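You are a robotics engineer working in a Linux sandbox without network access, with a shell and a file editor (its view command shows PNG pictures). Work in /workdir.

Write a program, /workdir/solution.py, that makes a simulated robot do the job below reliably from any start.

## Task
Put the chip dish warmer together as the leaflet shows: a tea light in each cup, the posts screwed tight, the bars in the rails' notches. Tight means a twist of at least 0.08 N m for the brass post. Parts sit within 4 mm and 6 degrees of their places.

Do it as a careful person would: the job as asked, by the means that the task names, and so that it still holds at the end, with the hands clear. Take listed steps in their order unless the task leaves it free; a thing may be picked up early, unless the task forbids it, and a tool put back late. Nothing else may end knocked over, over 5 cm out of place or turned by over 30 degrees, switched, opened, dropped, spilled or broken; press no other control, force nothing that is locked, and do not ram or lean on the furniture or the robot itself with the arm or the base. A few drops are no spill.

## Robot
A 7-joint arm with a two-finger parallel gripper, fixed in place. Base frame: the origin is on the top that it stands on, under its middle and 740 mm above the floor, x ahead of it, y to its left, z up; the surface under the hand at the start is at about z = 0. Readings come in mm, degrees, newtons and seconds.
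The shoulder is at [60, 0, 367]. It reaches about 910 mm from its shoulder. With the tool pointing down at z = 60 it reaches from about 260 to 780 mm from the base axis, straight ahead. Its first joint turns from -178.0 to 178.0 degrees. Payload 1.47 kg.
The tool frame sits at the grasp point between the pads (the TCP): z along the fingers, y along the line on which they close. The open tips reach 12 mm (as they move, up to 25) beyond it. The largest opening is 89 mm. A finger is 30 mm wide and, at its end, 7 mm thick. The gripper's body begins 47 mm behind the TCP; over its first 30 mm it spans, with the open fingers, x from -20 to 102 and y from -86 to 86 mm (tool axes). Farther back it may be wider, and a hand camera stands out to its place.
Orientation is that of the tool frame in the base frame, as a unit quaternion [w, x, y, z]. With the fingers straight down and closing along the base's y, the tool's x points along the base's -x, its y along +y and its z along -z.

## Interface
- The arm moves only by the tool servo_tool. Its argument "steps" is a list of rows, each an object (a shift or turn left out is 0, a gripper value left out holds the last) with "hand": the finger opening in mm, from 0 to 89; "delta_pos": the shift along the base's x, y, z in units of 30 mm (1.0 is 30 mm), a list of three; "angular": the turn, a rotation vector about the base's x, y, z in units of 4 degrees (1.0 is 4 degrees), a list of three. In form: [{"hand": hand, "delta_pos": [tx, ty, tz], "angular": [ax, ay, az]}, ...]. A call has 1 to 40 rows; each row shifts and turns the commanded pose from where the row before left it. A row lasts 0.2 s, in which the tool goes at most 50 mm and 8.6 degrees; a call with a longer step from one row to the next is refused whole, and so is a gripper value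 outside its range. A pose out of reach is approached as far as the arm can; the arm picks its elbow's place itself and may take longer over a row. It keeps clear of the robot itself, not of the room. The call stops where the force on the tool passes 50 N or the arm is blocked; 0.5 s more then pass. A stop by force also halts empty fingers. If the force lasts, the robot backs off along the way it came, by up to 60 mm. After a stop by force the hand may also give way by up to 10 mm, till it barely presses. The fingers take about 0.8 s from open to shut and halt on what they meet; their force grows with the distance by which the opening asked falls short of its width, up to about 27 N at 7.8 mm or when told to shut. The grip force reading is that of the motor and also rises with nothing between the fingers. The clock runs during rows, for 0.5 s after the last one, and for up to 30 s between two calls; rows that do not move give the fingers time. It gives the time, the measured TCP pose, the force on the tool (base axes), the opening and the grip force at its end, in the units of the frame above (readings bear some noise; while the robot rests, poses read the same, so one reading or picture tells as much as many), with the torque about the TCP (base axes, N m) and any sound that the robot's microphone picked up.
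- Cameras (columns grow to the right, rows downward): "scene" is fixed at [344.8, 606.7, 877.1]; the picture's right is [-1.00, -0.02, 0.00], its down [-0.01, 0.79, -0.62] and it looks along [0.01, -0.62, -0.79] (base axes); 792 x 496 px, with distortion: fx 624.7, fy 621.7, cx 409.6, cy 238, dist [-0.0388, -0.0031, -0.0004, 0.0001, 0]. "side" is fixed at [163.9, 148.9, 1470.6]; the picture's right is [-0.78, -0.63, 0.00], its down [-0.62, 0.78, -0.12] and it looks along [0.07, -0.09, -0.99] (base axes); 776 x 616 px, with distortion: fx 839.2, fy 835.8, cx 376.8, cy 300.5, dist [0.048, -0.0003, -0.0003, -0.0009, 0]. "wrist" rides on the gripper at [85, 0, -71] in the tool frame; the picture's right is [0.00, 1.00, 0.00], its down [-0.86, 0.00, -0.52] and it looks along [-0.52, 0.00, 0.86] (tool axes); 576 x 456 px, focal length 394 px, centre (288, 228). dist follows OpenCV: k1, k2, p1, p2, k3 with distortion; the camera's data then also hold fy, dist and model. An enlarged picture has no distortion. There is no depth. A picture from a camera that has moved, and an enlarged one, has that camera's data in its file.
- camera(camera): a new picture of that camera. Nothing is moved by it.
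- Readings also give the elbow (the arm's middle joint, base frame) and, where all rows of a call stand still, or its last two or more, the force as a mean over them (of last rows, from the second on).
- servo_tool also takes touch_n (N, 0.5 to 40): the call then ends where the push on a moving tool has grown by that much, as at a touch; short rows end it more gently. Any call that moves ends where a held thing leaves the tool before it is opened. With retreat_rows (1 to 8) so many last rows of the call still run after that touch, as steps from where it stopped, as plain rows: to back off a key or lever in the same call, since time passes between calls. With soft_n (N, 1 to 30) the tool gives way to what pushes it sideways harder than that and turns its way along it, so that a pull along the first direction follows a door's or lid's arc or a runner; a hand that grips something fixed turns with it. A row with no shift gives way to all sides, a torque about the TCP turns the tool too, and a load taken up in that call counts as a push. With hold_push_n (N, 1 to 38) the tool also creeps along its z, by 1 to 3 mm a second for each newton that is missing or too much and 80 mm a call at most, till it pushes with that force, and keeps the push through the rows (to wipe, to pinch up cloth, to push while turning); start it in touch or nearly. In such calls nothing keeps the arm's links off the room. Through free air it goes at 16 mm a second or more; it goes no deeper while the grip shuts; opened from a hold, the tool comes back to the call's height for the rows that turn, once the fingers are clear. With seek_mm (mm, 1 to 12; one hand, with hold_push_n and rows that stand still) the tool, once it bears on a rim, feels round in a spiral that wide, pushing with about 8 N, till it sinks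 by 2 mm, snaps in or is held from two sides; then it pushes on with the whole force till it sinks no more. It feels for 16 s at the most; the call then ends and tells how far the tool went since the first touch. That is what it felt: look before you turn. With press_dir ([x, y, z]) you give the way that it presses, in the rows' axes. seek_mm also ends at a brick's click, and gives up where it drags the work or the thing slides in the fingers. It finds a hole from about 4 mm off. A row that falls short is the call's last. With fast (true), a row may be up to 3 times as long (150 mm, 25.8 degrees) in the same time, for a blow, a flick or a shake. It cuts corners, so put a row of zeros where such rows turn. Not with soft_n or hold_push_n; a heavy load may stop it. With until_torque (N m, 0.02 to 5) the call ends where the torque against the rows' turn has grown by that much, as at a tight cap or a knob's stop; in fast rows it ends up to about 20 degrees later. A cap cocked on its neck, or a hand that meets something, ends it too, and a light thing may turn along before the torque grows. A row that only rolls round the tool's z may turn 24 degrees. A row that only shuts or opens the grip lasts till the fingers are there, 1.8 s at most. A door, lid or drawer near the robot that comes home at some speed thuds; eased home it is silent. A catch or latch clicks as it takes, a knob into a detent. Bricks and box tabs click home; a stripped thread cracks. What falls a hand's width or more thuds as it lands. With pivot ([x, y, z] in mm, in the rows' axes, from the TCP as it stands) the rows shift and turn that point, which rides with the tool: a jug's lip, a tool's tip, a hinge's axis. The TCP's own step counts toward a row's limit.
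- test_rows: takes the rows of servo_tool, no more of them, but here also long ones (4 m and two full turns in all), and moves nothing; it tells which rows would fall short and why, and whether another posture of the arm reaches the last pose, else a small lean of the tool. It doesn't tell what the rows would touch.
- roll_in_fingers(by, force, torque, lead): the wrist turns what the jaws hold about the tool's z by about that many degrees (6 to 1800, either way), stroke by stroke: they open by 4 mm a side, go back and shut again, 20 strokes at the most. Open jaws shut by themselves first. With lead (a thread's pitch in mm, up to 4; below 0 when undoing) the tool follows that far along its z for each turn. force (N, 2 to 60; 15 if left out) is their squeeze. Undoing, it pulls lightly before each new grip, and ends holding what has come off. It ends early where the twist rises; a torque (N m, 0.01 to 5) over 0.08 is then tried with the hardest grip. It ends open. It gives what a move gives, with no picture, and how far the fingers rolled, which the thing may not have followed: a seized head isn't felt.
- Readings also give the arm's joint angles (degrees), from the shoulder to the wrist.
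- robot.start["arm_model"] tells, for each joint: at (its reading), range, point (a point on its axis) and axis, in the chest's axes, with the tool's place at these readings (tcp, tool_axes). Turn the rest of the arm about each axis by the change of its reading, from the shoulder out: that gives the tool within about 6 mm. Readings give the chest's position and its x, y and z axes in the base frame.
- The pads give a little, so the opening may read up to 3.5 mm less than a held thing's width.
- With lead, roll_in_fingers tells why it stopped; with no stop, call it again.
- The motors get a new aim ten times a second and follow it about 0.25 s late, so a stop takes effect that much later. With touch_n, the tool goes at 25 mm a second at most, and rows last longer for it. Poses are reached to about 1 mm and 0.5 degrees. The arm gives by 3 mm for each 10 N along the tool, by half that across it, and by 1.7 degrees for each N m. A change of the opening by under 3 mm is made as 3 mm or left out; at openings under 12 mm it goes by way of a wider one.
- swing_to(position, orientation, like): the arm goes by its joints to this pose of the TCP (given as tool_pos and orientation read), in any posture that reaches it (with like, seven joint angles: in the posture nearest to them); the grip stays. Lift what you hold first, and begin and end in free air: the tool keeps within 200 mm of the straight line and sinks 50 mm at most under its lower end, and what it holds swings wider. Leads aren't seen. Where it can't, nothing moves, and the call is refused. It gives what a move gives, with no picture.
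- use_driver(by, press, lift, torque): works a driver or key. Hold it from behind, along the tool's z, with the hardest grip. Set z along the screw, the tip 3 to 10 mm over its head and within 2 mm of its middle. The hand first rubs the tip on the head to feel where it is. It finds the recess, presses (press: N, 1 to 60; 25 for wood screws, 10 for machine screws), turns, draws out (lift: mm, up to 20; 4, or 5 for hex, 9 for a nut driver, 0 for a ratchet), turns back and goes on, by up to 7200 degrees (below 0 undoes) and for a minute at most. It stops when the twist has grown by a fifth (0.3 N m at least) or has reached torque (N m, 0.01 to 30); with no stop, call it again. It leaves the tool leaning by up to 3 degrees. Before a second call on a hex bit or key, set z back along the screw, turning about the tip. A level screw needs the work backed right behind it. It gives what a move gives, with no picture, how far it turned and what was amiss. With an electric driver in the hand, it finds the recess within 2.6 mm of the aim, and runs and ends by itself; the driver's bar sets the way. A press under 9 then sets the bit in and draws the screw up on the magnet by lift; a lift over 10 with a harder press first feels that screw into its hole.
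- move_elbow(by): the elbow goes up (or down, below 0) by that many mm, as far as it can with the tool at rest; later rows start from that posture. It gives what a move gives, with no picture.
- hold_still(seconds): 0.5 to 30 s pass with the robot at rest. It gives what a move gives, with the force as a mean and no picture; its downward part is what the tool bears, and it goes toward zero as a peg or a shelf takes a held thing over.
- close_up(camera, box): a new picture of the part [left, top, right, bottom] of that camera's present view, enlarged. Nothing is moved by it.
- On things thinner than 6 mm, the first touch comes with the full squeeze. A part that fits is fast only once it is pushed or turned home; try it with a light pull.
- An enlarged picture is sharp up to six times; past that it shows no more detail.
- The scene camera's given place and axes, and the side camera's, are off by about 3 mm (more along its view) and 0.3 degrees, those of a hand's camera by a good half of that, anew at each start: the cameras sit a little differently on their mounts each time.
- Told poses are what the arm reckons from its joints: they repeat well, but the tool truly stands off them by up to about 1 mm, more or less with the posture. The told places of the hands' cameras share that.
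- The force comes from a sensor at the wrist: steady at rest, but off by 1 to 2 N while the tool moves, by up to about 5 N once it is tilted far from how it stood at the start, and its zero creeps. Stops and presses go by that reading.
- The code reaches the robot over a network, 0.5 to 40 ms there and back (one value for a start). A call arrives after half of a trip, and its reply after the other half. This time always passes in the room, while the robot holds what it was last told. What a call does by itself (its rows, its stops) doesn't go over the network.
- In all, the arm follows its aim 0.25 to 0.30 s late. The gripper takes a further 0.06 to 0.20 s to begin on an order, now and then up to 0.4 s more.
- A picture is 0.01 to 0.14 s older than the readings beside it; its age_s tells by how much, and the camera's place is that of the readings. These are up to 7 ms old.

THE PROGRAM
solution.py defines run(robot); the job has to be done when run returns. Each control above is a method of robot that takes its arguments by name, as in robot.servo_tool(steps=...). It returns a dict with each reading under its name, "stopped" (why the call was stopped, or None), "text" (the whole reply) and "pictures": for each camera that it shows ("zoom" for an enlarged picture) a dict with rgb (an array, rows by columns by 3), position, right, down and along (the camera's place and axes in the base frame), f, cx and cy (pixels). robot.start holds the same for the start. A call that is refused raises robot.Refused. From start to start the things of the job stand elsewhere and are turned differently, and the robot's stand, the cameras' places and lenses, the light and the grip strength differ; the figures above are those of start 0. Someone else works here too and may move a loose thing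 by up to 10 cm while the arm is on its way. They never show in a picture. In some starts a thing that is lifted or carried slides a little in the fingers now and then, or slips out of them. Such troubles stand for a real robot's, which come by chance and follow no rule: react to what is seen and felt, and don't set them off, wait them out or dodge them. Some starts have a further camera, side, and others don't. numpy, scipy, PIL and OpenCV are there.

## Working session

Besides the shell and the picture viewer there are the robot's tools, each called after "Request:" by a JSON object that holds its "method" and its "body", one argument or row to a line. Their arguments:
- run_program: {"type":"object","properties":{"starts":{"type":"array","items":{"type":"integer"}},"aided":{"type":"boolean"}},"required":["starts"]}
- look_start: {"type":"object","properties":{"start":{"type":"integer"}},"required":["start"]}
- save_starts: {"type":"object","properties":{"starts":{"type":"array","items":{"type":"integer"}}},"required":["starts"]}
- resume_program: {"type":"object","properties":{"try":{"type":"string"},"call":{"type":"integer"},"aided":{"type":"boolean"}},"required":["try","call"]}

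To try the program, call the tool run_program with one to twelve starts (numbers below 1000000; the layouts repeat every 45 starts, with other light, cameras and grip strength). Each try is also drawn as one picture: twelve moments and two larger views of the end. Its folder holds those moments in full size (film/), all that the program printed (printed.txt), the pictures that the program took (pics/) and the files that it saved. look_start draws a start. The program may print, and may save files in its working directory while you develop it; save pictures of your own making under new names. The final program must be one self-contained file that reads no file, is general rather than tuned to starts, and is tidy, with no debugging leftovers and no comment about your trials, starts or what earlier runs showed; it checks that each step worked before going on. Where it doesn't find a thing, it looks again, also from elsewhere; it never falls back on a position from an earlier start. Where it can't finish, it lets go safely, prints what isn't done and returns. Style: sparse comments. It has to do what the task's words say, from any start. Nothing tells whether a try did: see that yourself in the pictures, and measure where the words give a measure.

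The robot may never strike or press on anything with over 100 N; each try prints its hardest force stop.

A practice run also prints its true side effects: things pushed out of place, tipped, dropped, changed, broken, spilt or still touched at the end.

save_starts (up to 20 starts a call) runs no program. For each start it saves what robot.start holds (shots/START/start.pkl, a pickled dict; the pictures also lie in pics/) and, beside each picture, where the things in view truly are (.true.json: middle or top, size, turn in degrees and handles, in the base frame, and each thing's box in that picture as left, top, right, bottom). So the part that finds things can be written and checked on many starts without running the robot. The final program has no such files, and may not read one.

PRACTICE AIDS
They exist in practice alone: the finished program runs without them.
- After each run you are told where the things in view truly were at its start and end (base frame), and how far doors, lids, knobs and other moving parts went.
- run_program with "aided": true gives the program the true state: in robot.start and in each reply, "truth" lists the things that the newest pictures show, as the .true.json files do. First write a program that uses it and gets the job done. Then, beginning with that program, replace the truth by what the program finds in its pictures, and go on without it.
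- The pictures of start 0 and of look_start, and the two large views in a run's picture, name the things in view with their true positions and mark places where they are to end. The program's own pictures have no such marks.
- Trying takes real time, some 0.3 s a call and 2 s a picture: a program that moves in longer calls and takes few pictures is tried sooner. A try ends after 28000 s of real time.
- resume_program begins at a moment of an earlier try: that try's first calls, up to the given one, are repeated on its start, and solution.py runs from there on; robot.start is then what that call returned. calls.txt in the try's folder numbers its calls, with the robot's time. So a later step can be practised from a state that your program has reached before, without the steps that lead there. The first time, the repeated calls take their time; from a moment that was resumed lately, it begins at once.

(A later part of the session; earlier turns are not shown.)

```bash
cd /workdir && cat src/f_arm.py
```

```text
# ---------------------------------------------------------------- the arm

MAST = np.array([-100.0, 172.0])
JOINT_ROOM = np.array([25, 18, 25, 0, 25, 45, 18])


class Linkage:
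    """The arm's joints. They follow the tool with the least motion, so that postures can be foreseen.
    All methods work on many postures at once."""

    def __init__(self, start):
        model, chest = start["arm_model"], np.array(start["chest position"])
        self.zero, (self.low, self.high) = np.array(model["at"]), np.transpose(model["range"])
        self.axes, self.points = np.array(model["axis"]), model["point"] + chest
        self.tool = Pose(model["tcp"] + chest, np.transpose(model["tool_axes"]))

    def place(self, joints):
        """The joints' axes and points on them, and the tool's position and axes."""
        R, p = np.tile(np.eye(3), (len(joints), 1, 1)), np.zeros((len(joints), 3))
        axes, points = [], []
        for axis, point, angles in zip(self.axes, self.points, np.radians(joints - self.zero).T):
            axes.append(R @ axis)
            points.append(R @ point + p)
            R = R @ Rotation.from_rotvec(angles[:, None] * axis).as_matrix()
            p = points[-1] - R @ point
        return np.stack(axes, 1), np.stack(points, 1), R @ self.tool.p + p, R @ self.tool.R

    def toward(self, joints, pose, rounds=2):
        for _ in range(rounds):
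            axes, points, p, R = self.place(joints)
            J = np.concatenate([np.cross(axes, p[:, None] - points) / 300, axes], 2)
            error = np.hstack([(pose.p - p) / 300, Rotation.from_matrix(pose.R @ R.transpose(0, 2, 1)).as_rotvec()])
            step = J @ np.linalg.solve(J.transpose(0, 2, 1) @ J + 1e-3 * np.eye(6), error[..., None])
            joints = joints + np.degrees(step[..., 0])
        return joints

    def unease(self, joints):
        """Grows near a joint's limit or the camera's mast, as the wrist's motor nears the shoulder's,
        where four joints line up, and with the elbow low."""
        axes, points = self.place(joints)[:2]
        shoulder, wrist = (np.stack([points[:, k], points[:, k] + out * axes[:, k]], 1) for k, out in ((1, 62), (5, -48)))
        links = np.concatenate([points[:, 2:4], (points[:, [1, 3]] + points[:, [2, 4]]) / 2], 1)
        lacks = [(JOINT_ROOM - np.minimum(joints - self.low, self.high - joints)) / 8,
                 (110 - np.linalg.norm(links[..., :2] - MAST, axis=2).min(1)) / 25,
                 (160 - np.linalg.norm(shoulder[:, None] - wrist[:, :, None], axis=3).min((1, 2))) / 6,
                 (32 - np.abs(joints[:, [1, 5]]).max(1)) / 8, (440 - points[:, 3, 2]) / 30]
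        return (np.maximum(np.column_stack(lacks), 0) ** 2).sum(1)

    def forecast(self, joints, start, path, rolling):
        """The worst unease on the way. To roll by the last joint alone, the arm has to end well bent."""
        worst = np.zeros(len(joints))
        for pose in in_steps(start, path, 30, 6) or [start]:
            joints = self.toward(joints, pose)
            worst = np.maximum(worst, self.unease(joints))
        return worst + rolling * (np.maximum(46 - np.abs(joints[:, [1, 5]]).max(1), 0) / 5) ** 2

    def postures(self, pose):
        """Postures with the elbow all round for a pose with the tool straight down."""
        way = heading(pose.p - SHOULDER)
        guesses = [[way + a, -25 - a * a / 170, -0.8 * a, 140, -0.6 * a, 62 + a * a / 260, a / 2]
                   for a in range(-100, 101, 10)]
        joints = self.toward(np.array(guesses), pose, 10)
        return wrap(np.vstack([joints, joints * [1, -1, 1, 1, 1, 1, 1] + [180, 0, 180, 0, 0, 0, 0]]))


class Arm:
    """Keeps the measured pose (`tool`) and the commanded one (`aim`), from which rows count."""

    def __init__(self, robot):
        self.robot, self.linkage = robot, Linkage(robot.start)
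        self.note(robot.start)
        self.aim = self.tool
        self.mount = self.tool.inv() * camera_of(robot.start["pictures"]["wrist"])

    def note(self, reply):
        w, x, y, z = reply["orientation"]
        self.tool = Pose(reply["tool_pos"], Rotation.from_quat([x, y, z, w]).as_matrix())
        self.width, self.joints = reply["gripper_width"], np.array(reply["joint angles"])
        self.force, self.torque = np.array(reply["wrist_force"]), np.array(reply["wrist_torque"])
        self.reply = reply

    def rows(self, poses):
        return [{"delta_pos": list((b.p - a.p) / 30), "angular": list(turn_vector(b.R @ a.R.T) / 4)}
                for a, b in zip([self.aim] + poses, poses)]

    def follow(self, path, step=49.0, degrees=8.4, hand=None, wait=0, rest=0, **options):
        """Runs through the poses, with still rows before and after; returns why it stopped short, or None."""
        poses = [self.aim] * wait + (in_steps(self.aim, path, step, degrees) or [self.aim])
        poses += poses[-1:] * rest
        for k in range(0, len(poses), 40):
            part = poses[k:k + 40]
            rows = self.rows(part)
            if hand is not None:
                rows[0]["hand"] = float(hand)
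            self.note(self.robot.servo_tool(steps=rows, **options))
            stopped = self.reply["stopped"] or next((key for key in self.reply if "out of reach" in key), None)
            if stopped and "row's line" in stopped:
                way = unit(part[-1].p - self.aim.p)
                self.aim = Pose(part[-1].p + way * (way @ (self.tool.p - part[-1].p)), part[-1].R)
            else:
                self.aim = self.tool if stopped else part[-1]
            if stopped:
                return stopped
        return None

    def move(self, path, **options):
        stopped = self.follow(path, **options)
        if stopped:
            raise Setback(stopped)

    def roll(self, by, at, per_row, **options):
        """Goes to a point close by and rolls there about the tool's axis."""
        start, angles = Pose(at, self.aim.R), np.linspace(0, by, math.ceil(abs(by) / per_row) + 1)
        return self.follow([start * flat(0, 0, 0, angle) for angle in angles], degrees=per_row, **options)

    def align(self, goal, tolerance=0.4):
        """Corrects the aim till the tool is measured to be right over the goal."""
        for _ in range(3):
            error = (goal.p - self.tool.p) * [1, 1, 0]
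            if not self.tool.near(Pose(self.tool.p + error, goal.R), tolerance, tolerance):
                self.move([Pose(self.aim.p + error, goal.R @ self.tool.R.T @ self.aim.R)])

    def call(self, control, **arguments):
        """A control that moves the arm by itself; False if it is refused."""
        try:
            self.note(getattr(self.robot, control)(**arguments))
        except self.robot.Refused:
            return False
        self.aim = self.tool
        return True

    def settle(self):
        """In free air: makes sure that the tool is at the aim."""
        if not self.tool.near(self.aim, 2, 1.2):
            goal, self.aim = self.aim, self.tool
            self.move([goal], rest=2)

    def swing(self, goal, like):
        x, y, z, w = Rotation.from_matrix(goal.R).as_quat()
        return self.call("swing_to", position=list(goal.p), orientation=[w, x, y, z], like=list(like))

    def picture(self):
        return self.robot.camera(camera="wrist")["pictures"]["wrist"], self.tool, self.width

    def view(self, picture, tool, width):
        return View(picture, tool * self.mount).without([(fingers(round(width)), tool), (STAND, Pose())])

    def calibrate(self, pictures):
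        """Corrects the camera's place from pictures of the open fingers."""
        views = [View(picture, self.mount) for picture, _, _ in pictures]
        unused = Shape("", None, mirrored(15, 50, 70, -40, -3) + [Box(5, 15, -60, 60, -40, -22)])
        views = [view.without([(unused, Pose())], 0) for view in views]
        starts = [Pose(p) for p in itertools.product((-1.5, 1.5), repeat=3)]
        score, seen = best_fit(OPEN_TIPS, starts, views, (3, 3, 3, 0.01, 0.01, 0.01), reach=2.5)
        if score > 0.2:
            self.mount = self.mount.shifted(-seen.p)
```

```bash
cd /workdir && cat src/a_geom.py src/b_shapes.py src/c_parts.py
```

```text
"""Puts the chip dish warmer together: cups, tea lights, posts, rails, bars.

Parts are found and measured with the wrist camera by fitting their outlines to the pictures.
Lengths are in mm and angles in degrees, in the base frame unless said otherwise.
"""
import collections
import contextlib
import copy
import functools
import itertools
import math

import cv2
import numpy as np
from scipy.spatial.transform import Rotation

X, Y, Z = np.eye(3)
TABLE_TOP, BOARD_TOP, PLATE_TOP = 0.0, 10.0, 24.0
SHOULDER = np.array([60.0, 0.0, 367.0])


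class Setback(Exception):
    """A step did not work; another go may."""


# ---------------------------------------------------------------- geometry

def first(entry):
    return entry[0]


def unit(v):
    return v / np.maximum(np.linalg.norm(v, axis=-1, keepdims=True), 1e-9)


def wrap(degrees, period=360.0):
    return (degrees + period / 2) % period - period / 2


def turn(axis, degrees=1.0):
    return cv2.Rodrigues(math.radians(degrees) * np.asarray(axis, float))[0]


def turn_vector(R):
    return np.degrees(Rotation.from_matrix(R).as_rotvec())


def angle_between(a, b):
    return math.degrees(math.atan2(np.linalg.norm(np.cross(a, b)), np.dot(a, b)))


def turn_between(a, b):
    return turn(unit(np.cross(a, b)), angle_between(a, b))


def heading(v):
    return math.degrees(math.atan2(v[1], v[0]))


def across(v):
    return math.hypot(v[0], v[1])


class Pose:
    def __init__(self, p=(0, 0, 0), R=np.eye(3)):
        self.p, self.R = np.array(p, float), np.array(R, float)

    def __mul__(self, other):
        return Pose(self(other.p), self.R @ other.R)

    def __call__(self, points):
        return np.asarray(points, float) @ self.R.T + self.p

    def local(self, points):
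        return (np.asarray(points, float) - self.p) @ self.R

    def inv(self):
        return Pose(-self.p @ self.R, self.R.T)

    def shifted(self, by):
        return Pose(self.p + by, self.R)

    def at_height(self, z):
        return Pose((*self.p[:2], z), self.R)

    def turned(self, axis, degrees):
        return Pose(self.p, turn(axis, degrees) @ self.R)

    def near(self, other, mm, degrees):
        return (np.linalg.norm(self.p - other.p) <= mm
                and np.linalg.norm(turn_vector(self.R @ other.R.T)) <= degrees)


def flat(x, y, z, yaw=0.0):
    return Pose((x, y, z), turn(Z, yaw))


def facing(yaw, lean=0.0):
    """The tool pointing down with its camera toward `yaw`; a positive lean raises the camera's side."""
    return turn(Z, yaw) @ turn(X, 180) @ turn(Y, lean)


def yaw_of(R):
    return math.degrees(math.atan2(R[1, 0] + R[0, 1], R[0, 0] - R[1, 1]))


def tangent(point):
    return unit(np.cross(Z, point - SHOULDER))


def twist_of(tool):
    """How far the camera is turned from pointing away from the robot."""
    return wrap(yaw_of(tool.R) - heading(tool.p - SHOULDER))


# ---------------------------------------------------------------- shapes

def circle(radius, z, x=0.0, y=0.0, n=32):
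    a = np.linspace(0, 2 * np.pi, n, endpoint=False)
    return np.stack([x + radius * np.cos(a), y + radius * np.sin(a), np.full(n, float(z))], 1)


def rectangle(x0, x1, y0, y1, z):
    return np.array([(x0, y0, z), (x1, y0, z), (x1, y1, z), (x0, y1, z)], float)


class Box:
    def __init__(self, x0, x1, y0, y1, z0, z1):
        self.low, self.high = np.array([x0, y0, z0], float), np.array([x1, y1, z1], float)
        self.corners = np.vstack([rectangle(x0, x1, y0, y1, z) for z in (z0, z1)])

    def distance(self, points):
        q = np.maximum(self.low - points, points - self.high).T
        x, y, z = np.maximum(q, 0)
        return np.sqrt(x * x + y * y + z * z) + np.minimum(np.maximum(np.maximum(q[0], q[1]), q[2]), 0)

    def skin(self, step):
        axes = [np.linspace(a, b, int((b - a) / step) + 2) for a, b in zip(self.low, self.high)]
        grid = np.stack(np.meshgrid(*axes), -1).reshape(-1, 3)
        return grid[self.distance(grid) > -1e-6]


class Cylinder:
    def __init__(self, radius, z0, z1, x=0.0, y=0.0, chamfer=0.0, taper=0.0):
        self.radius, self.z0, self.z1, self.x, self.y = radius, z0, z1, x, y
        rings = [(radius, z0), (radius, z1 - taper)] + [(radius - chamfer, z1)] * (taper > 0)
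        self.corners = np.vstack([circle(r, z, x, y) for r, z in rings])

    def distance(self, points):
        side = np.hypot(points[..., 0] - self.x, points[..., 1] - self.y) - self.radius
        end = np.maximum(self.z0 - points[..., 2], points[..., 2] - self.z1)
        return np.hypot(np.maximum(side, 0), np.maximum(end, 0)) + np.minimum(np.maximum(side, end), 0)

    def skin(self, step):
        heights = np.linspace(self.z0, self.z1, int((self.z1 - self.z0) / step) + 2)
        n = max(8, int(2 * np.pi * self.radius / step))
        return np.vstack([circle(self.radius, z, self.x, self.y, n) for z in heights])


class Shape:
    """Convex solids, the hulls that make up the coloured outline, and marks that show from above or from under it.
    Of a hollow shape's marks, the later ones show only through the first."""

    def __init__(self, name, colour, solids, hulls=None, marks=(), under=(), hollow=False):
        self.name, self.colour, self.solids = name, colour, solids
        self.marks, self.under, self.hollow = marks, under, hollow
        self.hulls = [s.corners for s in solids] if hulls is None else hulls
        self.corners = np.vstack([s.corners for s in solids])
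        self.radius = np.linalg.norm(self.corners, axis=1).max()
        self.bounds = Box(*np.stack([self.corners.min(0), self.corners.max(0)], 1).ravel())

    def distance(self, points):
        return np.min([s.distance(points) for s in self.solids], axis=0)

    def skin(self):
        return np.vstack([s.skin(7) for s in self.solids])


NOTCHES = (-75.0, -25.0, 25.0, 75.0)
RINGS = (-60.0, 0.0, 60.0)
STUD_X, STUD_Y, STUD_HEIGHT = 108.0, 56.0, 12.0
STUDS = [(i * STUD_X, j * STUD_Y) for i in (1, -1) for j in (-1, 1)]
TEETH = [(-19.2, 19.2), (-69.2, -30.8), (30.8, 69.2), (-98, -80.8), (80.8, 98)]
GAPS = [(-125, -98), (98, 125)] + [(x - 5.8, x + 5.8) for x in NOTCHES]

CUP = Shape("cup", "red", [Cylinder(23, -7, 7)], marks=[circle(20, 5.6), circle(19.9, -3.2)], hollow=True)
LIGHT = Shape("tea light", "pale", [Cylinder(19, -9.5, 9.5)], hulls=[circle(18.9, 9.5)])
BARREL = Shape("barrel", "brass", [Cylinder(10.8, -32.5, 17.5)])
PIN = Shape("pin", "brass", [Cylinder(4.3, 17.5, 32.5, chamfer=1.9, taper=4)])
POST = Shape("post", "brass", BARREL.solids + PIN.solids,
             marks=[circle(10.8, 17.5), PIN.corners], under=[circle(10.8, -32.5), circle(3.3, -32.5)])
END_FOR_END = Pose((0, 0, -15), turn(X, 180))
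RAIL = Shape("rail", "pale", [Box(a, b, -11, 11, -8, 8) for a, b in TEETH] + [Box(-125, 125, -11, 11, -8, 0)],
             hulls=[rectangle(a + 1.3, b - 1.3, -11, 11, 8) for a, b in TEETH]
             + [rectangle(a, b, -11, 11, 0) for a, b in GAPS],
             marks=[circle(5, 0, x) for x in (-STUD_X, STUD_X)])
BAR = Shape("bar", "dark", [Box(-69, 69, -4.9, 4.9, -7.7, 7.7)]
            + [Box(x - 3.9, x + 3.9, -8.9, 8.9, -7.7, 7.7) for x in (-73, 73)])
RAIL_SEATS = [flat(0, y, 58) for y in (-STUD_Y, STUD_Y)]
BOTH_RAILS = Shape("rails", "pale", RAIL.solids, hulls=[seat(hull) for seat in RAIL_SEATS for hull in RAIL.hulls],
                   marks=[seat(mark) for seat in RAIL_SEATS for mark in RAIL.marks])
STUD = Shape("stud", "pale", [Cylinder(2.9, 0, STUD_HEIGHT, chamfer=0.9, taper=1.8)], marks=[circle(2, STUD_HEIGHT)])
PLATE = Shape("plate", "dark",
              [Box(-125, 125, -75, 75, -14, 0)] + [Cylinder(3, 0, STUD_HEIGHT, x, y) for x, y in STUDS],
              hulls=[Box(-125, 125, -75, 75, -11, 0).corners], marks=[STUD.corners + (x, y, 0) for x, y in STUDS])
PLATE_FACE = Shape("plate", "dark", PLATE.solids, hulls=[rectangle(-125.1, 125.1, -75.1, 75.1, -1.2)], marks=PLATE.marks)

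# The board and what stands behind it are given in the frame of the plate as it is first seen.
BOARD = Shape("board", "wood", [Box(-400, 400, -170, 130, -BOARD_TOP, 0)])
LEAFLET = Shape("leaflet", None, [Box(-212, 212, -8, 0, 0, 305)])
LEAFLET_PLACE = Pose((0, -193, -BOARD_TOP), turn(X, 30))
WALL = Shape("wall", None, [Box(-2000, 2000, -500, -400, -50, 1500)])
STAND = Shape("stand", None, [Box(-130, 135, -130, 205, 70, 95), Cylinder(116, 0, 70),
                              Cylinder(64, 95, 110, 60), Cylinder(55, 95, 300, 60)])


def tip_depth(width):
    """How far the finger tips reach beyond the TCP; the fingers swing on 55 mm links."""
    return math.sqrt(55.0 ** 2 - (width / 2 - 9) ** 2) - 30.1


def mirrored(x, y0, y1, z0, z1):
    return [Box(-x, x, y0, y1, z0, z1), Box(-x, x, -y1, -y0, z0, z1)]


@functools.lru_cache(None)
def fingers(width):
    y, tip = width / 2, tip_depth(width)
    return Shape("fingers", None, mirrored(15, y, y + 7.5, tip - 17, tip) + mirrored(15, y, y + 13, tip - 34, tip - 17)
                 + mirrored(17, y, y + 22, tip - 52, tip - 34))


@functools.lru_cache(None)
def hand_skin(width):
    """Points on the hand and the wrist, each with the room that it needs."""
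    knuckle = 54 + 0.36 * width
    body = (mirrored(20, 30, knuckle, -78, -38) + mirrored(18, width / 2 + 10, knuckle - 12, -40, -28)
            + [Box(-20, 20, -50, 50, -77, -47), Box(-38, 38, -50, 50, -150, -77), Box(-65, -20, -18, 18, -135, -77),
               Box(66, 104, -16, 16, -102, -56), Cylinder(55, -300, -150)])
    near, far = fingers(width).skin, np.vstack([s.skin(18) for s in body])
    return np.vstack([near, far]), np.repeat([1.0, 7.0], [len(near), len(far)])


# The open fingers as the wrist camera sees them; they tell how that camera sits on its mount.
OPEN_TIPS = Shape("finger tips", "dark", [Box(-15, 15, -52, 52, -30, 12)], hulls=[
    np.array([(i * x, side * y, z) for x, y, tip in ((13.5, 44.1, 9.95), (14.5, 46.8, 11.3), (14.5, 52.4, 11.3))
              for i in (-1, 1) for z in (-30, tip)]) for side in (-1, 1)])
```

```bash
cd /workdir && cat src/d_vision.py src/e_room.py
```

```text
# ---------------------------------------------------------------- vision

def ramp(value, low, high):
    return np.clip((value - low) / (high - low), 0, 1)


def cross2(a, b):
    return a[..., 0] * b[..., 1] - a[..., 1] * b[..., 0]


def sample(image, uv):
    uv = np.asarray(uv, np.float32)
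    return cv2.remap(image, uv[..., 0], uv[..., 1], cv2.INTER_LINEAR, borderMode=cv2.BORDER_REPLICATE)


def stencil(size, outlines):
    mask = np.zeros(size, np.uint8)
    for uv in outlines:
        hull = cv2.convexHull(np.round(np.clip(uv, -9000, 9000) * 16).astype(np.int32))
        cv2.fillConvexPoly(mask, hull, 1, shift=4)
    return mask


def grown(mask, by):
    return cv2.dilate(mask, cv2.getStructuringElement(cv2.MORPH_ELLIPSE, (2 * by + 1, 2 * by + 1)))


def closed(mask, size):
    return cv2.morphologyEx(mask, cv2.MORPH_CLOSE, np.ones((size, size), np.uint8))


def camera_of(picture):
    axes = np.column_stack([picture[k] for k in ("right", "down", "along")])
    return Pose(picture["position"], Rotation.from_matrix(axes).as_matrix())


def neutral(a, b):
    return ramp(a, 0.15, 0.08) * ramp(b - a, 0.22, 0.14)


def brass(light, a, b):
    """Yellow, and the highlights that it encloses."""
    yellow = ramp(b - 0.3 * a, 0.42, 0.65)
    return closed(np.maximum(yellow, closed(yellow, 25) * ramp(light + b - a, 5.2, 5.35)), 5)


# Each takes a pixel's log brightness, log red/green and log green/blue, and gives 0 to 1.
COLOURS = {
    "red": lambda light, a, b: ramp(a - b, 0.05, 0.25) * ramp(a, 0.15, 0.3),
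    "brass": brass,
    "pale": lambda light, a, b: neutral(a, b) * ramp(light, 4.1, 4.5),
    "dark": lambda light, a, b: np.maximum(neutral(a, b) * ramp(light, 5.2, 4.9),
                                           ramp(light + 1.5 * b, 4.25, 3.95) * ramp(a, -0.12, -0.04)),
    "wood": lambda light, a, b: ramp(a, 0.05, 0.15) * ramp(b, 0.08, 0.2),
}


class View:
    """One picture with its camera; `open` marks the pixels that nothing known hides."""

    def __init__(self, picture, camera, cast=(0.08, 0.11)):
        self.camera = camera
        self.focal = np.array([picture["f"], picture.get("fy", picture["f"])], float)
        self.centre = np.array([picture["cx"], picture["cy"]], float) - 0.5
        self.dist = picture.get("dist")
        self.rgb = cv2.GaussianBlur(picture["rgb"].astype(np.float32), (0, 0), 0.8)
        logs = np.log(self.rgb + 6)
        self.tone = np.dstack([logs.mean(2), logs[..., 0] - logs[..., 1] - cast[0],
                               logs[..., 1] - logs[..., 2] - cast[1]]).astype(np.float32)
        self.open = np.zeros(logs.shape[:2], np.float32)
        self.open[2:-2, 2:-2] = 1
        self.colours = {}

    def project(self, points):
        c = self.camera.local(points)
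        xy = c[..., :2] / np.maximum(c[..., 2:], 5.0)
        if self.dist is not None:
            r2 = np.minimum((xy ** 2).sum(-1, keepdims=True), 1.5)
            xy = xy * (1 + r2 * (self.dist[0] + r2 * self.dist[1]))
        return xy * self.focal + self.centre

    def without(self, placed, margin=2):
        """The same view with these (shape, pose) pairs blanked out."""
        outlines = []
        for shape, pose in placed:
            for solid in shape.solids:
                points = pose(solid.corners)
                if self.camera.local(points)[:, 2].min() < 20:
                    points = pose(solid.skin(max(10, shape.radius / 15)))
                    points = points[self.camera.local(points)[:, 2] > 20]
                if len(points):
                    outlines.append(self.project(points))
        view = copy.copy(self)
        view.open = self.open * (1 - grown(stencil(self.open.shape, outlines), margin))
        return view

    def sees(self, points):
        return sample(self.open, self.project(points)[None])[0] > 0.99

    def colour(self, name):
        if name not in self.colours:
            self.colours[name] = COLOURS[name](*np.moveaxis(self.tone, 2, 0)).astype(np.float32)
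        return self.colours[name]

    def at_height(self, point, z):
        """The point at height z that shows in the same place."""
        ray = point - self.camera.p
        return self.camera.p + ray * (z - self.camera.p[2]) / ray[2]


def outside(points, loop):
    return (cross2(np.roll(loop, -1, 0) - loop, points[:, None] - loop) < 0).any(1)


def outline(shape, pose, view):
    """Points on the visible edges, their outward normals in the picture and which lie on the silhouette."""
    eye = pose.local(view.camera.p)[2]
    marks = [m for m in shape.marks if eye > m[0, 2]] + [m for m in shape.under if eye < m[0, 2]]
    loops = []
    for corners in shape.hulls + marks:
        points = pose(corners)
        uv = view.project(points)
        order = cv2.convexHull(uv.astype(np.float32), returnPoints=False).ravel()
        loops.append((points[order], uv[order]))
    found = []
    for i, (points, uv) in enumerate(loops):
        side = np.roll(uv, -1, 0) - uv
        along = np.roll(points, -1, 0) - points
        ends = np.concatenate([[0], np.cumsum(np.linalg.norm(along, axis=1))])
        step = np.clip(ends[-1] / 70, 0.8, 3)
        at = np.arange(step / 2, max(ends[-1], step), step)
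        k = np.minimum(np.searchsorted(ends, at, side="right"), len(points)) - 1
        spots = points[k] + unit(along[k]) * (at - ends[k])[:, None]
        normals = unit(side[k])[:, ::-1] * [1, -1]
        keep = view.sees(spots)
        if i < len(shape.hulls):
            beyond = view.project(spots) + normals
            low, high = beyond.min(0), beyond.max(0)
            for j, (_, other) in enumerate(loops[:len(shape.hulls)]):
                if j != i and (other.min(0) < high).all() and (other.max(0) > low).all():
                    keep &= outside(beyond, other)
        elif shape.hollow and i > len(shape.hulls):
            keep &= ~outside(view.project(spots) + 2 * normals, loops[len(shape.hulls)][1])
        found.append((spots[keep], normals[keep], np.full(keep.sum(), i < len(shape.hulls))))
    return [np.concatenate(column) for column in zip(*found)]


def edge_offsets(shape, pose, view, reach):
    """For each outline point: how it moves with the pose, how far off the picture's edge is, and its strength."""
    spots, normals, outer = outline(shape, pose, view)
    if len(spots) == 0:
        return np.zeros((0, 6)), np.zeros(0), np.zeros(0)
    c = view.camera.local(spots)
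    scale = view.focal[0] / c[:, 2]
    span = int(np.clip(2 * reach * np.median(scale), 3, 40))
    steps = np.arange(-span - 3, span + 4)
    uv = view.project(spots)[:, None] + normals[:, None] * steps[:, None]
    tone, member, rgb = (sample(image, uv) for image in (view.tone, view.colour(shape.colour), view.rgb))
    jump = np.linalg.norm((tone[:, 4:-2] - tone[:, 2:-4]) * [1.0, 2.0, 1.5], axis=2)
    leaving = np.clip(member[:, :-6] + member[:, 1:-5] - member[:, 5:-1] - member[:, 6:], 0, 2) / 2
    strength = jump / (jump + 0.2) * np.where(outer[:, None], 0.3 + 0.7 * leaving, 0.6)
    strength *= sample(view.open, uv[:, 3:-3])
    steps = steps[3:-3]
    width = np.maximum(reach * scale, 1.2)[:, None]
    k = np.clip((strength * np.exp(-0.5 * (steps / width) ** 2)).argmax(1), 1, len(steps) - 2)
    rows = np.arange(len(k))
    weight = strength[rows, k]
    slope = np.linalg.norm(rgb[:, 4:-2] - rgb[:, 2:-4], axis=2)
    k = np.clip(k + np.argmax([slope[rows, k + d] for d in (-1, 0, 1)], axis=0) - 1, 1, len(steps) - 2)
    before, peak, after = (slope[rows, k + d] for d in (-1, 0, 1))
    fine = np.clip((after - before) / np.maximum(2 * (2 * peak - before - after), 1e-6), -0.5, 0.5)
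    push = np.column_stack([normals, -(normals * c[:, :2]).sum(1) / c[:, 2]]) @ view.camera.R.T
    return np.hstack([push, np.radians(np.cross(spots - pose.p, push))]), (steps[k] + fine) / scale, weight


def fit(shape, start, views, slack, frame=np.eye(3), reach=4.0):
    """Pulls the shape's outline onto the edges in the views. `slack` says how far the pose may stray
    from `start` along and about the axes of `frame`. Returns a score from 0 to 1 and the pose."""
    axes = np.kron(np.eye(2), frame)
    prior = axes @ np.diag(1 / np.array(slack, float) ** 2) @ axes.T
    pose = start
    for width in np.geomspace(reach, 0.5, 7):
        J, offset, strength = map(np.concatenate, zip(*[edge_offsets(shape, pose, v, width) for v in views]))
        if len(offset) < 12:
            return 0.0, start
        strayed = np.concatenate([pose.p - start.p, turn_vector(pose.R @ start.R.T)])
        step = np.zeros(6)
        for spread in (width, width / 2, width / 3):
            weight = strength / (1 + ((offset - J @ step) / max(spread, 0.35)) ** 2) ** 2 / max(width, 1.0) ** 2
            step = np.linalg.solve(J.T * weight @ J + prior, J.T * weight @ offset - prior @ strayed)
        pose = Pose(pose.p + step[:3], turn(step[3:]) @ pose.R)
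    return float(np.mean(strength * np.exp(-0.5 * ((offset - J @ step) / 0.7) ** 2))), pose


def best_fit(shape, starts, views, slack, **options):
    return max((fit(shape, start, views, slack, **options) for start in starts), key=lambda found: found[0])


def filled(shape, pose, views):
    """The share of the silhouette that has the shape's colour, and the largest share of it in one view."""
    hits = seen = share = 0.0
    for view in views:
        outlines = [view.project(pose(h)) for h in shape.hulls]
        area = stencil(view.open.shape, outlines) * view.open
        hits, seen = hits + (area * view.colour(shape.colour)).sum(), seen + area.sum()
        share = max(share, view.sees(pose(shape.skin)).mean())
    return hits / max(seen, 1.0), share


def blotches(view, colour, footprint, yaws, frame, extent, count, around=None):
    """Level poses in `frame` at which a patch of this colour has the footprint's outline."""
    cell = 2.0
    u, v = np.meshgrid(np.arange(*extent[:2], cell), np.arange(*extent[2:], cell))
    uv = view.project(frame(np.dstack([u, v, 0 * u])))
    known = sample(view.open, uv)
    if known.sum() < 100:
        return []
    left, top, width, height = cv2.boundingRect((known > 0).astype(np.uint8))
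    u, v, uv, known = (a[top:top + height, left:left + width] for a in (u, v, uv, known))
    inner = sample(view.colour(colour), uv)
    outer = 1 - inner if around is None else sample(view.colour(around), uv)
    inner, outer = (a * known + 0.5 * (1 - known) for a in (inner, outer))
    half = int(max(np.linalg.norm(f[:, :2], axis=1).max() for f in footprint) / cell) + 9
    best, best_yaw = np.zeros_like(inner), np.zeros_like(inner)
    for yaw in yaws:
        inside = stencil((2 * half + 1,) * 2, [flat(0, 0, 0, yaw)(f)[:, :2] / cell + half for f in footprint])
        rim = grown(inside, 7) - grown(inside, 3)
        means = [cv2.filter2D(image - 0.5, -1, (k / k.sum()).astype(np.float32), borderType=cv2.BORDER_CONSTANT) + 0.5
                 for image, k in ((inner, inside), (outer, rim))]
        score = means[0] * means[1]
        best_yaw[score > best] = yaw
        best = np.maximum(best, score)
    found = []
    while len(found) < count and best.max() > 0.3:
        k = np.unravel_index(best.argmax(), best.shape)
        spot = flat(u[k], v[k], 0, best_yaw[k])
        found.append(frame * spot)
        cv2.circle(best, (int(k[1]), int(k[0])), 6, 0, -1)
        best *= 1 - grown(stencil(best.shape, [(spot(f)[:, :2] - (u[0, 0], v[0, 0])) / cell for f in footprint]), 3)
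    return found


# ---------------------------------------------------------------- the room

class Thing:
    """A part; `seat` is its pose on the plate once it is installed."""

    def __init__(self, shape, pose, seat=None):
        self.shape, self.pose, self.seat = shape, pose, seat


class Room:
    def __init__(self, plate):
        self.plate = Thing(PLATE, plate)
        self.board = Pose((*plate.p[:2], BOARD_TOP), plate.R)
        self.things, self.failed_grasps, self.tried_seats = [], [], []

    def move_plate(self, pose):
        self.plate.pose = pose
        for thing in self.things:
            if thing.seat:
                thing.pose = pose * thing.seat

    def loose(self, shape):
        return [t for t in self.things if t.shape is shape and not t.seat]

    def installed(self, shape):
        return [(t.shape, t.pose) for t in self.things if t.shape is shape and t.seat]

    def placed(self, skip=()):
        return [(t.shape, t.pose) for t in [self.plate] + self.things if t not in skip]

    def fixtures(self):
        return [(STAND, Pose()), (LEAFLET, self.board * LEAFLET_PLACE), (WALL, self.board)]

    def support(self, point):
        for shape, pose in ((PLATE, self.plate.pose), (BOARD, self.board)):
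            if shape.solids[0].distance(pose.local(point) * [1, 1, 0] - Z) < 0:
                return pose.p[2]
        return TABLE_TOP

    def distance(self, points, skip=(), ground=True):
        """From each point to the nearest obstacle, up to 40 mm."""
        free = np.minimum(points[:, 2] - TABLE_TOP if ground else 40, np.full(len(points), 40.0))
        span = Box(*np.stack([points.min(0), points.max(0)], 1).ravel())
        obstacles = self.placed(skip) + self.fixtures() + [(BOARD, self.board)] * ground
        for gap, (shape, pose) in zip(span.distance(np.array([pose.p for _, pose in obstacles])), obstacles):
            if gap < shape.radius + 40:
                local = pose.local(points)
                close = shape.bounds.distance(local) < free
                if close.any():
                    free[close] = np.minimum(free[close], shape.distance(local[close]))
        return free

    def clearance(self, tools, width, skip=()):
        """The least spare room round the hand at these poses."""
        skin, needed = hand_skin(round(width))
        return (self.distance(np.vstack([t(skin) for t in tools]), skip) - np.tile(needed, len(tools))).min()


def wrist_of(tool):
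    return tool((0, 0, -246)) - SHOULDER


def strain(tool):
    """How awkward a pose is for the arm; infinite where it is out of reach."""
    wrist = wrist_of(tool)
    radius, span, twist = across(wrist), np.linalg.norm(wrist), abs(twist_of(tool))
    if radius < 197 or span > 710 or twist > 140 or tool.R[2, 2] > -0.3:
        return math.inf
    return (max(0, 255 - radius) / 30) ** 2 + (max(0, span - 600) / 40) ** 2 + (twist / 75) ** 2


def arcs(start, goal, height, bulge=0):
    """Paths that go round the robot from start to goal, not under `height` and `bulge` farther out."""
    a, b = start.p - SHOULDER, goal.p - SHOULDER
    sweep = wrap(heading(b) - heading(a))
    spin = sweep + twist_of(goal) - twist_of(start)
    tilt = turn_vector(turn(Z, -spin) @ goal.R @ start.R.T)
    length = math.hypot(math.radians(sweep) * (max(across(a), across(b)) + bulge), across(b) - across(a))
    n = int(max(length / 47, math.hypot(spin, np.linalg.norm(tilt)) / 8)) + 1
    poses = []
    for t in np.linspace(0, 1, n + 1):
        p = turn(Z, heading(a) + t * sweep) @ X * (across(a) + t * (across(b) - across(a)) + bulge) + SHOULDER
        p[2] = max(height, start.p[2] + t * (goal.p[2] - start.p[2]))
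        poses.append(Pose(p, turn(Z, t * spin) @ turn(tilt, t) @ start.R))
    top = poses[0].p[2]
    vias = [start.at_height(top)] + [poses[0].at_height(min(top, start.p[2] + bulge / 2))] * (bulge > 0)
    return [[via] + poses + [goal.at_height(poses[-1].p[2]), goal] for via in vias]


def in_steps(start, path, mm, degrees=8.4):
    poses = []
    for a, b in zip([start] + path, path):
        shift, spin = b.p - a.p, turn_vector(b.R @ a.R.T)
        n = math.ceil(max(np.linalg.norm(shift) / mm, np.linalg.norm(spin) / degrees) - 1e-3)
        poses += [Pose(a.p + shift * k / n, turn(spin, k / n) @ a.R) for k in range(1, n + 1)]
    return poses
```

```bash
cd /workdir && cat src/g_find.py src/h_plan.py
```

```text
# ---------------------------------------------------------------- finding things

def find_plate(view, near=None):
    """Rough poses of the plate, with its y axis toward the robot."""
    frame, reach = (near, 260) if near else (flat(300, 0, PLATE_TOP), 600)
    found = blotches(view.without([(STAND, Pose())]), "dark", PLATE.hulls, range(0, 180, 3), frame,
                     (-reach, reach, -reach, reach), 3, around="wood")
    return [p if p.local(SHOULDER)[1] > 0 else p.turned(Z, 180) for p in found]


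FOOTPRINTS = {CUP: ([circle(22, 0)], [0]), LIGHT: ([circle(18, 0)], [0]),
              POST: ([rectangle(-24, 24, -10, 10, 0)], range(0, 180, 15)),
              RAIL: ([rectangle(-124, 124, -10, 10, 0)], range(0, 180, 3)),
              BAR: ([rectangle(-76, 76, -6, 6, 0)], range(0, 180, 4))}
ATTITUDES = {CUP: [np.eye(3)], LIGHT: [np.eye(3)], POST: [turn(Y, 90), turn(Y, -90), np.eye(3)],
             RAIL: [np.eye(3)], BAR: [np.eye(3), turn(X, 90)]}
SHOWING = {LIGHT: 9.5 * Z, POST: -7.5 * Z, RAIL: 5 * Z}
COUNTS = {RAIL: 2, BAR: 4, CUP: 3, POST: 4, LIGHT: 3}
# How far a fit may stray along and about the axes.
LEVEL, TILTED, FREE = (8, 8, 0.5, 0.1, 0.1, 8), (8, 8, 1.5, 4, 4, 8), (3, 3, 3, 6, 6, 6)
SNUG = (0.7, 0.7, 0.7, 0.1, 0.1, 0.1)


def upright(pose):
    return pose.R[2, 2] > 0.75


def resting_poses(shape, spot, view, room):
    """The ways in which the shape may rest so as to show at this spot, each with its slack."""
    middle = SHOWING.get(shape, np.zeros(3))
    local = room.board.local(spot.p) * [1, 1, 0]
    gaps = np.concatenate([local - BOARD.bounds.high, BOARD.bounds.low - local])[[0, 1, 3, 4]]
    outward = room.board.R @ (X, Y, -X, -Y)[gaps.argmax()]
    rests = [(np.eye(3), room.support(spot.p), LEVEL)]
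    if abs(gaps.max()) < 32:
        rests = [(np.eye(3), BOARD_TOP, LEVEL), (np.eye(3), TABLE_TOP, LEVEL),
                 (turn(np.cross(Z, outward), 23), BOARD_TOP - 3, TILTED)]
    poses = []
    for attitude, (tilt, ground, slack) in itertools.product(ATTITUDES[shape], rests):
        R = tilt @ spot.R @ attitude
        height = ground - (shape.corners @ attitude[2]).min() + (R @ middle)[2]
        if shape is BAR and R[:, 2] @ outward < -0.5:  # it has tipped off the board, top first
            R = R @ turn(X, 180)
        poses.append((Pose(view.at_height(spot.p, height) - R @ middle, R), slack))
    return poses


def spot_of(shape, pose):
    """The inverse of `resting_poses`: where the shape shows, with its length along x."""
    length = pose.R[:, 2 if shape is POST else 0]
    return Pose(pose(SHOWING.get(shape, np.zeros(3))), turn(Z, heading(length)))


def likelihood(shape, pose, slack, room):
    """Less than 1 for a pose that isn't level, floats or sinks in."""
    points = pose(shape.skin)
    foot, over_board = points[:, 2].min(), BOARD.distance(room.board.local(points)).min()
    level = max(abs(foot - room.support(spot_of(shape, pose).p)), -over_board)
    tilted = (abs(foot - TABLE_TOP) + abs(over_board)) / 2
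    share, misfit = {LEVEL: (1.0, level), TILTED: (0.95, tilted), FREE: (0.88, min(level, tilted))}[slack]
    return share - np.clip(0.04 * (misfit - 1), 0, 0.2)


def pin_score(post, views):
    """How clearly the pin stands out from the barrel."""
    views = [view.without([(BARREL, post)], 1) for view in views]
    return fit(PIN, post, views, SNUG, reach=1.0)[0]


def fit_resting(shape, starts, views, room):
    """The likeliest fit from these starts."""
    def attempt(start, slack, reach=4.0):
        score, pose = fit(shape, start, views, slack, reach=reach)
        return score * likelihood(shape, pose, slack, room), pose, slack

    best = max((attempt(*start) for start in starts), key=first)
    if shape in (BAR, RAIL, POST):
        length = best[1].R[:, 2 if shape is POST else 0] * shape.radius
        best = max([best] + [attempt(best[1].shifted(k * length), best[2]) for k in (-0.3, -0.15, 0.15, 0.3)], key=first)
    score, pose, slack = max(best, attempt(best[1], FREE, 2.0), key=first)
    if shape is POST and not upright(pose):
        other = attempt(pose * END_FOR_END, slack, 2.0)[1]
        pose = other if pin_score(other, views) > pin_score(pose, views) + 0.1 else pose
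    return score, pose


def coloured(shape, score, fill):
    """A clear outline makes up for colour lost to highlights. The rails may mirror the dark hand,
    and shadows may pass for a bar."""
    if shape is BAR:
        return score + fill > 1.12
    return fill > (0.25 if shape is RAIL or score > 0.4 else 0.55)


def plausible(shape, score, pose, views):
    fill, share = filled(shape, pose, views)
    foot = pose(shape.corners)[:, 2].min()
    clear = score > (0.34 if shape in (BAR, RAIL) else 0.2)
    return clear and coloured(shape, score, fill) and share > 0.4 and foot > -7


def detect(shape, views, room, count, extent=(-540, 540, -230, 340)):
    """Up to so many things of this shape in the views, the clearest first."""
    footprint, yaws = FOOTPRINTS[shape]
    frame = room.board.shifted((19 if shape is LIGHT else 10) * Z)
    spots, fits = [], []
    for view in views:
        for spot in blotches(view, shape.colour, footprint, yaws, frame, extent, count + 1):
            if any(np.linalg.norm(spot.p - done) < 10 for done in spots):
                continue
            useful = [v for v in views if v is view or v.sees(spot(np.vstack(footprint))).any()]
            score, pose = fit_resting(shape, resting_poses(shape, spot, view, room), useful, room)
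            if plausible(shape, score, pose, useful):
                fits.append((score, pose, useful))
                spots.append(spot.p)
    found = []
    for score, pose, useful in sorted(fits, key=lambda f: -f[0]):
        if plausible(shape, score, pose, [v.without([(shape, p) for p in found]) for v in useful]):
            found.append(pose)
    return [Thing(shape, pose) for pose in found[:count]]


# ---------------------------------------------------------------- planning

NOTHING = (math.inf, None, None)
BACK_OFF = 45.0
LEANS = {lean: abs(lean) / 12 for lean in range(-30, 31, 10)}
SLANTS = {-40: 1.5, -35: 0.3, -30: 0.3, 45: 1.0, 50: 0.3, 55: 0.0, 60: 0.5}
GRIP_DEPTH = {CUP: 9.5, LIGHT: 9.0, POST: 25.0, RAIL: 12.0, BAR: 12.0}


def to_be_screwed(thing):
    return thing.shape is POST and upright(thing.pose)


def backed(tool, by=BACK_OFF):
    return tool.shifted(-by * tool.R[:, 2])


@functools.lru_cache(None)
def grip_pose(width, depth, lean):
    """The tool in a frame on top of what it grips (x ahead, z up), with the pads so deep and centred."""
    R = facing(0, lean)
    x, z = np.meshgrid(np.arange(-15.0, 16), tip_depth(width) - np.arange(35.0))
    pad = np.stack([x, 0 * x, z], -1).reshape(-1, 3) @ R.T
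    bottom = pad[:, 2].min()
    return Pose((-pad[pad[:, 2] < bottom + depth, 0].mean(), 0, -depth - bottom), R)


def top_side(shape, pose):
    """The direction that will point up when the thing rests level, as it lies now."""
    _, y, z = pose.R.T
    if upright(pose):
        return z
    return y * np.sign(y[2]) if shape in (BAR, RAIL) else unit(Z - z * z[2])


def holds(shape, pose, righting):
    """Where the thing can be pinched: the direction along the pads, the part between them, and offsets along them."""
    x, _, z = pose.R.T
    body = pose(shape.solids[0].corners)
    if shape in (BAR, RAIL):
        offsets = (0, -12, 12, -24, 24, -45, 45, -58, 58) if shape is BAR else (0, -10, 10)
        return [(ahead, body, offsets) for ahead in (x, -x)]
    if upright(pose):
        return [(unit(np.cross(turn(Z, yaw) @ Y, z)), body, [0]) for yaw in range(0, 360, 15)]
    ways = [(ahead, body, (0, -7, 7, -14, 14) if shape is POST else [0]) for ahead in (z, -z)]
    if not righting:
        ways += [(unit(np.cross(ahead, Z)), pose(shape.corners), (-3, 3, -8, 8)) for ahead in (z, -z)]
    return ways


def grasps(shape, pose, righting=False):
    """Ways to take the thing from above: cost, tool pose and width. A quarter turn needs a slanted grasp."""
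    up, depth, leans = top_side(shape, pose), GRIP_DEPTH[shape], LEANS
    if upright(pose):
        leans = {0: 0} if shape is POST else LEANS
    elif shape in (BAR, RAIL):
        depth -= 1
    else:
        depth, leans = shape.solids[0].radius + 8, SLANTS if righting else LEANS
    for ahead, part, offsets in holds(shape, pose, righting):
        R = np.column_stack([ahead, np.cross(up, ahead), up])
        low, high = (part @ R).min(0), (part @ R).max(0)
        frame, width = Pose(R @ (*(low + high)[:2] / 2, high[2]), R), round(high[1] - low[1])
        for lean, offset in itertools.product(leans, offsets):
            tool = frame.shifted(offset * ahead) * grip_pose(width, depth, lean)
            if leans is not SLANTS or tool.R[:, 2] @ pose.R[:, 2] < 0:
                cost = abs(offset) / 12 + leans[lean] + 7 * (width > 60)
                yield cost + strain(tool) + strain(backed(tool)) / 2, tool, width


def opening_for(room, tool, width, thing, pose):
    """The widest opening with which the hand can come to the thing at this pose, and what that costs."""
    skin, needed = hand_skin(width)
    if (tool(skin)[:, 2] - needed).min() > room.support(pose.p) and room.clearance([tool], width, [thing]) > 0:
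        way = [backed(tool, by) for by in (0, 15, 30, BACK_OFF)]
        for cost, spare in ((0, 22), (1, 15), (3, 9)):
            skin, needed = hand_skin(round(width + spare))
            if (room.clearance(way, width + spare, [thing]) > 0
                    and (thing.shape.distance(pose.local(tool(skin))) > needed).all()):
                return cost + 2 * (room.clearance([tool.shifted(6 * Z)], width + spare, [thing]) < 4), width + spare
    return math.inf, None


def best_release(room, thing, held, width, places, now):
    """The easiest of the (cost, pose) places for a thing so held: cost, place and opening."""
    options = []
    for cost, place in places:
        tool = place * held.inv()
        options.append((cost + strain(tool) + abs(twist_of(tool) - twist_of(now)) / 200, place, tool))
    best = NOTHING
    for cost, place, tool in sorted(options, key=first)[:100]:
        if cost >= best[0]:
            break
        extra, opening = opening_for(room, tool, width, thing, place)
        best = min(best, (cost + extra + strain(backed(tool)) / 2, place, opening), key=first)
    return best


def best_grasp(room, thing, places, now=None):
    """The easiest grasp that also serves for one of the places: cost, tool pose, and details
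    (the width held, the opening before that, and the tool's pose at that place)."""
    options = []
    righting = not upright(thing.pose) and any(upright(place) for _, place in places)
    for cost, tool, width in grasps(thing.shape, thing.pose, righting):
        cost += sum(3 * tool.near(failed, 30, 25) for failed in room.failed_grasps)
        options.append((cost + (0 if now is None or backed(tool).near(now, 10, 9) else 3), tool, width))
    best, least = NOTHING, min(map(first, places), default=math.inf)
    for cost, tool, width in sorted(options, key=first):
        if cost + least >= best[0] - 0.5:
            break
        extra, opening = opening_for(room, tool, width, thing, thing.pose)
        if cost + extra < best[0]:
            held = tool.inv() * thing.pose
            later, place, _ = best_release(room, thing, held, width, places, tool)
            if place:
                best = min(best, (cost + extra + later, tool, (width, opening, place * held.inv())), key=first)
    return best


def turned_places(shape, pose, step=15):
    """The pose and those that look the same."""
    return [(0, pose * flat(0, 0, 0, yaw)) for yaw in range(0, 360, 180 if shape in (BAR, RAIL) else step)]


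def free_places(room, thing, attitude=np.eye(3), away_from=None):
    """Roomy places on the board within easy reach, each with its cost."""
    shape, spots = thing.shape, []
    height = -(shape.corners @ attitude[2]).min()
    yaws = range(0, 180, 30) if shape in (BAR, RAIL) else [0]
    for u, v, yaw in itertools.product(range(-360, 361, 30), range(-130, 101, 25), yaws):
        pose = room.board * flat(u, v, height, yaw) * Pose(R=attitude)
        cost = np.linalg.norm(pose.p - thing.pose.p) / 150 + abs(across(pose.p - SHOULDER) - 390) / 70
        if (BOARD.distance(room.board.local(pose(shape.corners * 1.15)) * [1, 1, 0] - Z) < 0).all():
            spots.append((cost, pose))
    places = []
    for cost, pose in sorted(spots, key=first):
        points = pose(shape.skin[::3])
        spare = room.distance(points, [thing], ground=False).min()
        if away_from:
            spare = min(spare, PLATE.distance(away_from.local(points)).min())
        if spare > 16:
            places += [(cost + (40 - spare) / 6, Pose(pose.p, p.R @ attitude))
                       for _, p in turned_places(shape, Pose(pose.p, pose.R @ attitude.T), 30)]
            if len(places) >= 200:
                break
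    return places


def seat_places(thing, seat):
    """The poses in which the thing can go to this seat. A bar taken on its side goes into the notches aslant
    and settles when it is let go."""
    places = turned_places(thing.shape, seat)
    if upright(thing.pose):
        return places
    side = math.copysign(1, thing.pose.R[2, 1])
    return [(0, pose * Pose((0, -2.1 * side, 2.5), turn(X, 20 * side))) for _, pose in places]


def resting_places(room, thing, away_from=None):
    """Places for the thing as it lies. One on its side is laid so that it can be righted next."""
    shape = thing.shape

    def later(pose):
        if upright(pose):
            return 0
        if shape in (BAR, RAIL):
            return 8 * abs(pose.R[:, 0] @ unit((pose.p - SHOULDER) * [1, 1, 0]))
        cost, tool, width = min(grasps(shape, pose, righting=True), key=first)
        return cost + opening_for(room, tool, width, thing, pose)[0] if cost < 3 else 12

    attitude = turn_between(top_side(shape, thing.pose) @ thing.pose.R, Z)
    return [(cost + later(pose), pose) for cost, pose in free_places(room, thing, attitude, away_from)]


def plate_shift(room):
    """A pose near the plate's first one in which the hand can turn over each stud, and the things in its way."""
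    def awkwardness(pose):
        cost = 0.0
        for stud in pose([(x, y, 60) for x, y in STUDS]):
            cost += (max(0, 235 - across(stud - SHOULDER)) / 10) ** 2
            cost += (max(0, 58 - STAND.distance(stud)) / 5) ** 2
        return cost + np.linalg.norm(pose.p - room.plate.pose.p) / 40

    def in_the_way(pose):
        return [t for t in room.things if any(PLATE.distance(p.local(t.pose(t.shape.skin))).min() < 8
                                              for p in in_steps(room.plate.pose, [pose], 15))]

    home = room.board.shifted((PLATE_TOP - BOARD_TOP) * Z)
    options = [home.shifted(turn(Z, way) @ X * by).turned(Z, yaw)
               for way, by, yaw in itertools.product(range(0, 360, 10), (20, 30, 40), range(-20, 21, 5))]
    best = (awkwardness(room.plate.pose) - 3, None, [])
    for cost, pose in sorted(((awkwardness(p) + abs(wrap(heading(p.R[:, 0]) - heading(home.R[:, 0]))) / 20, p)
                              for p in options), key=first):
        if cost >= best[0]:
            break
        blocking = in_the_way(pose)
        best = min(best, (cost + sum(2 if t.shape.radius < 50 else 5 for t in blocking), pose, blocking), key=first)
    return best[1:]
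```

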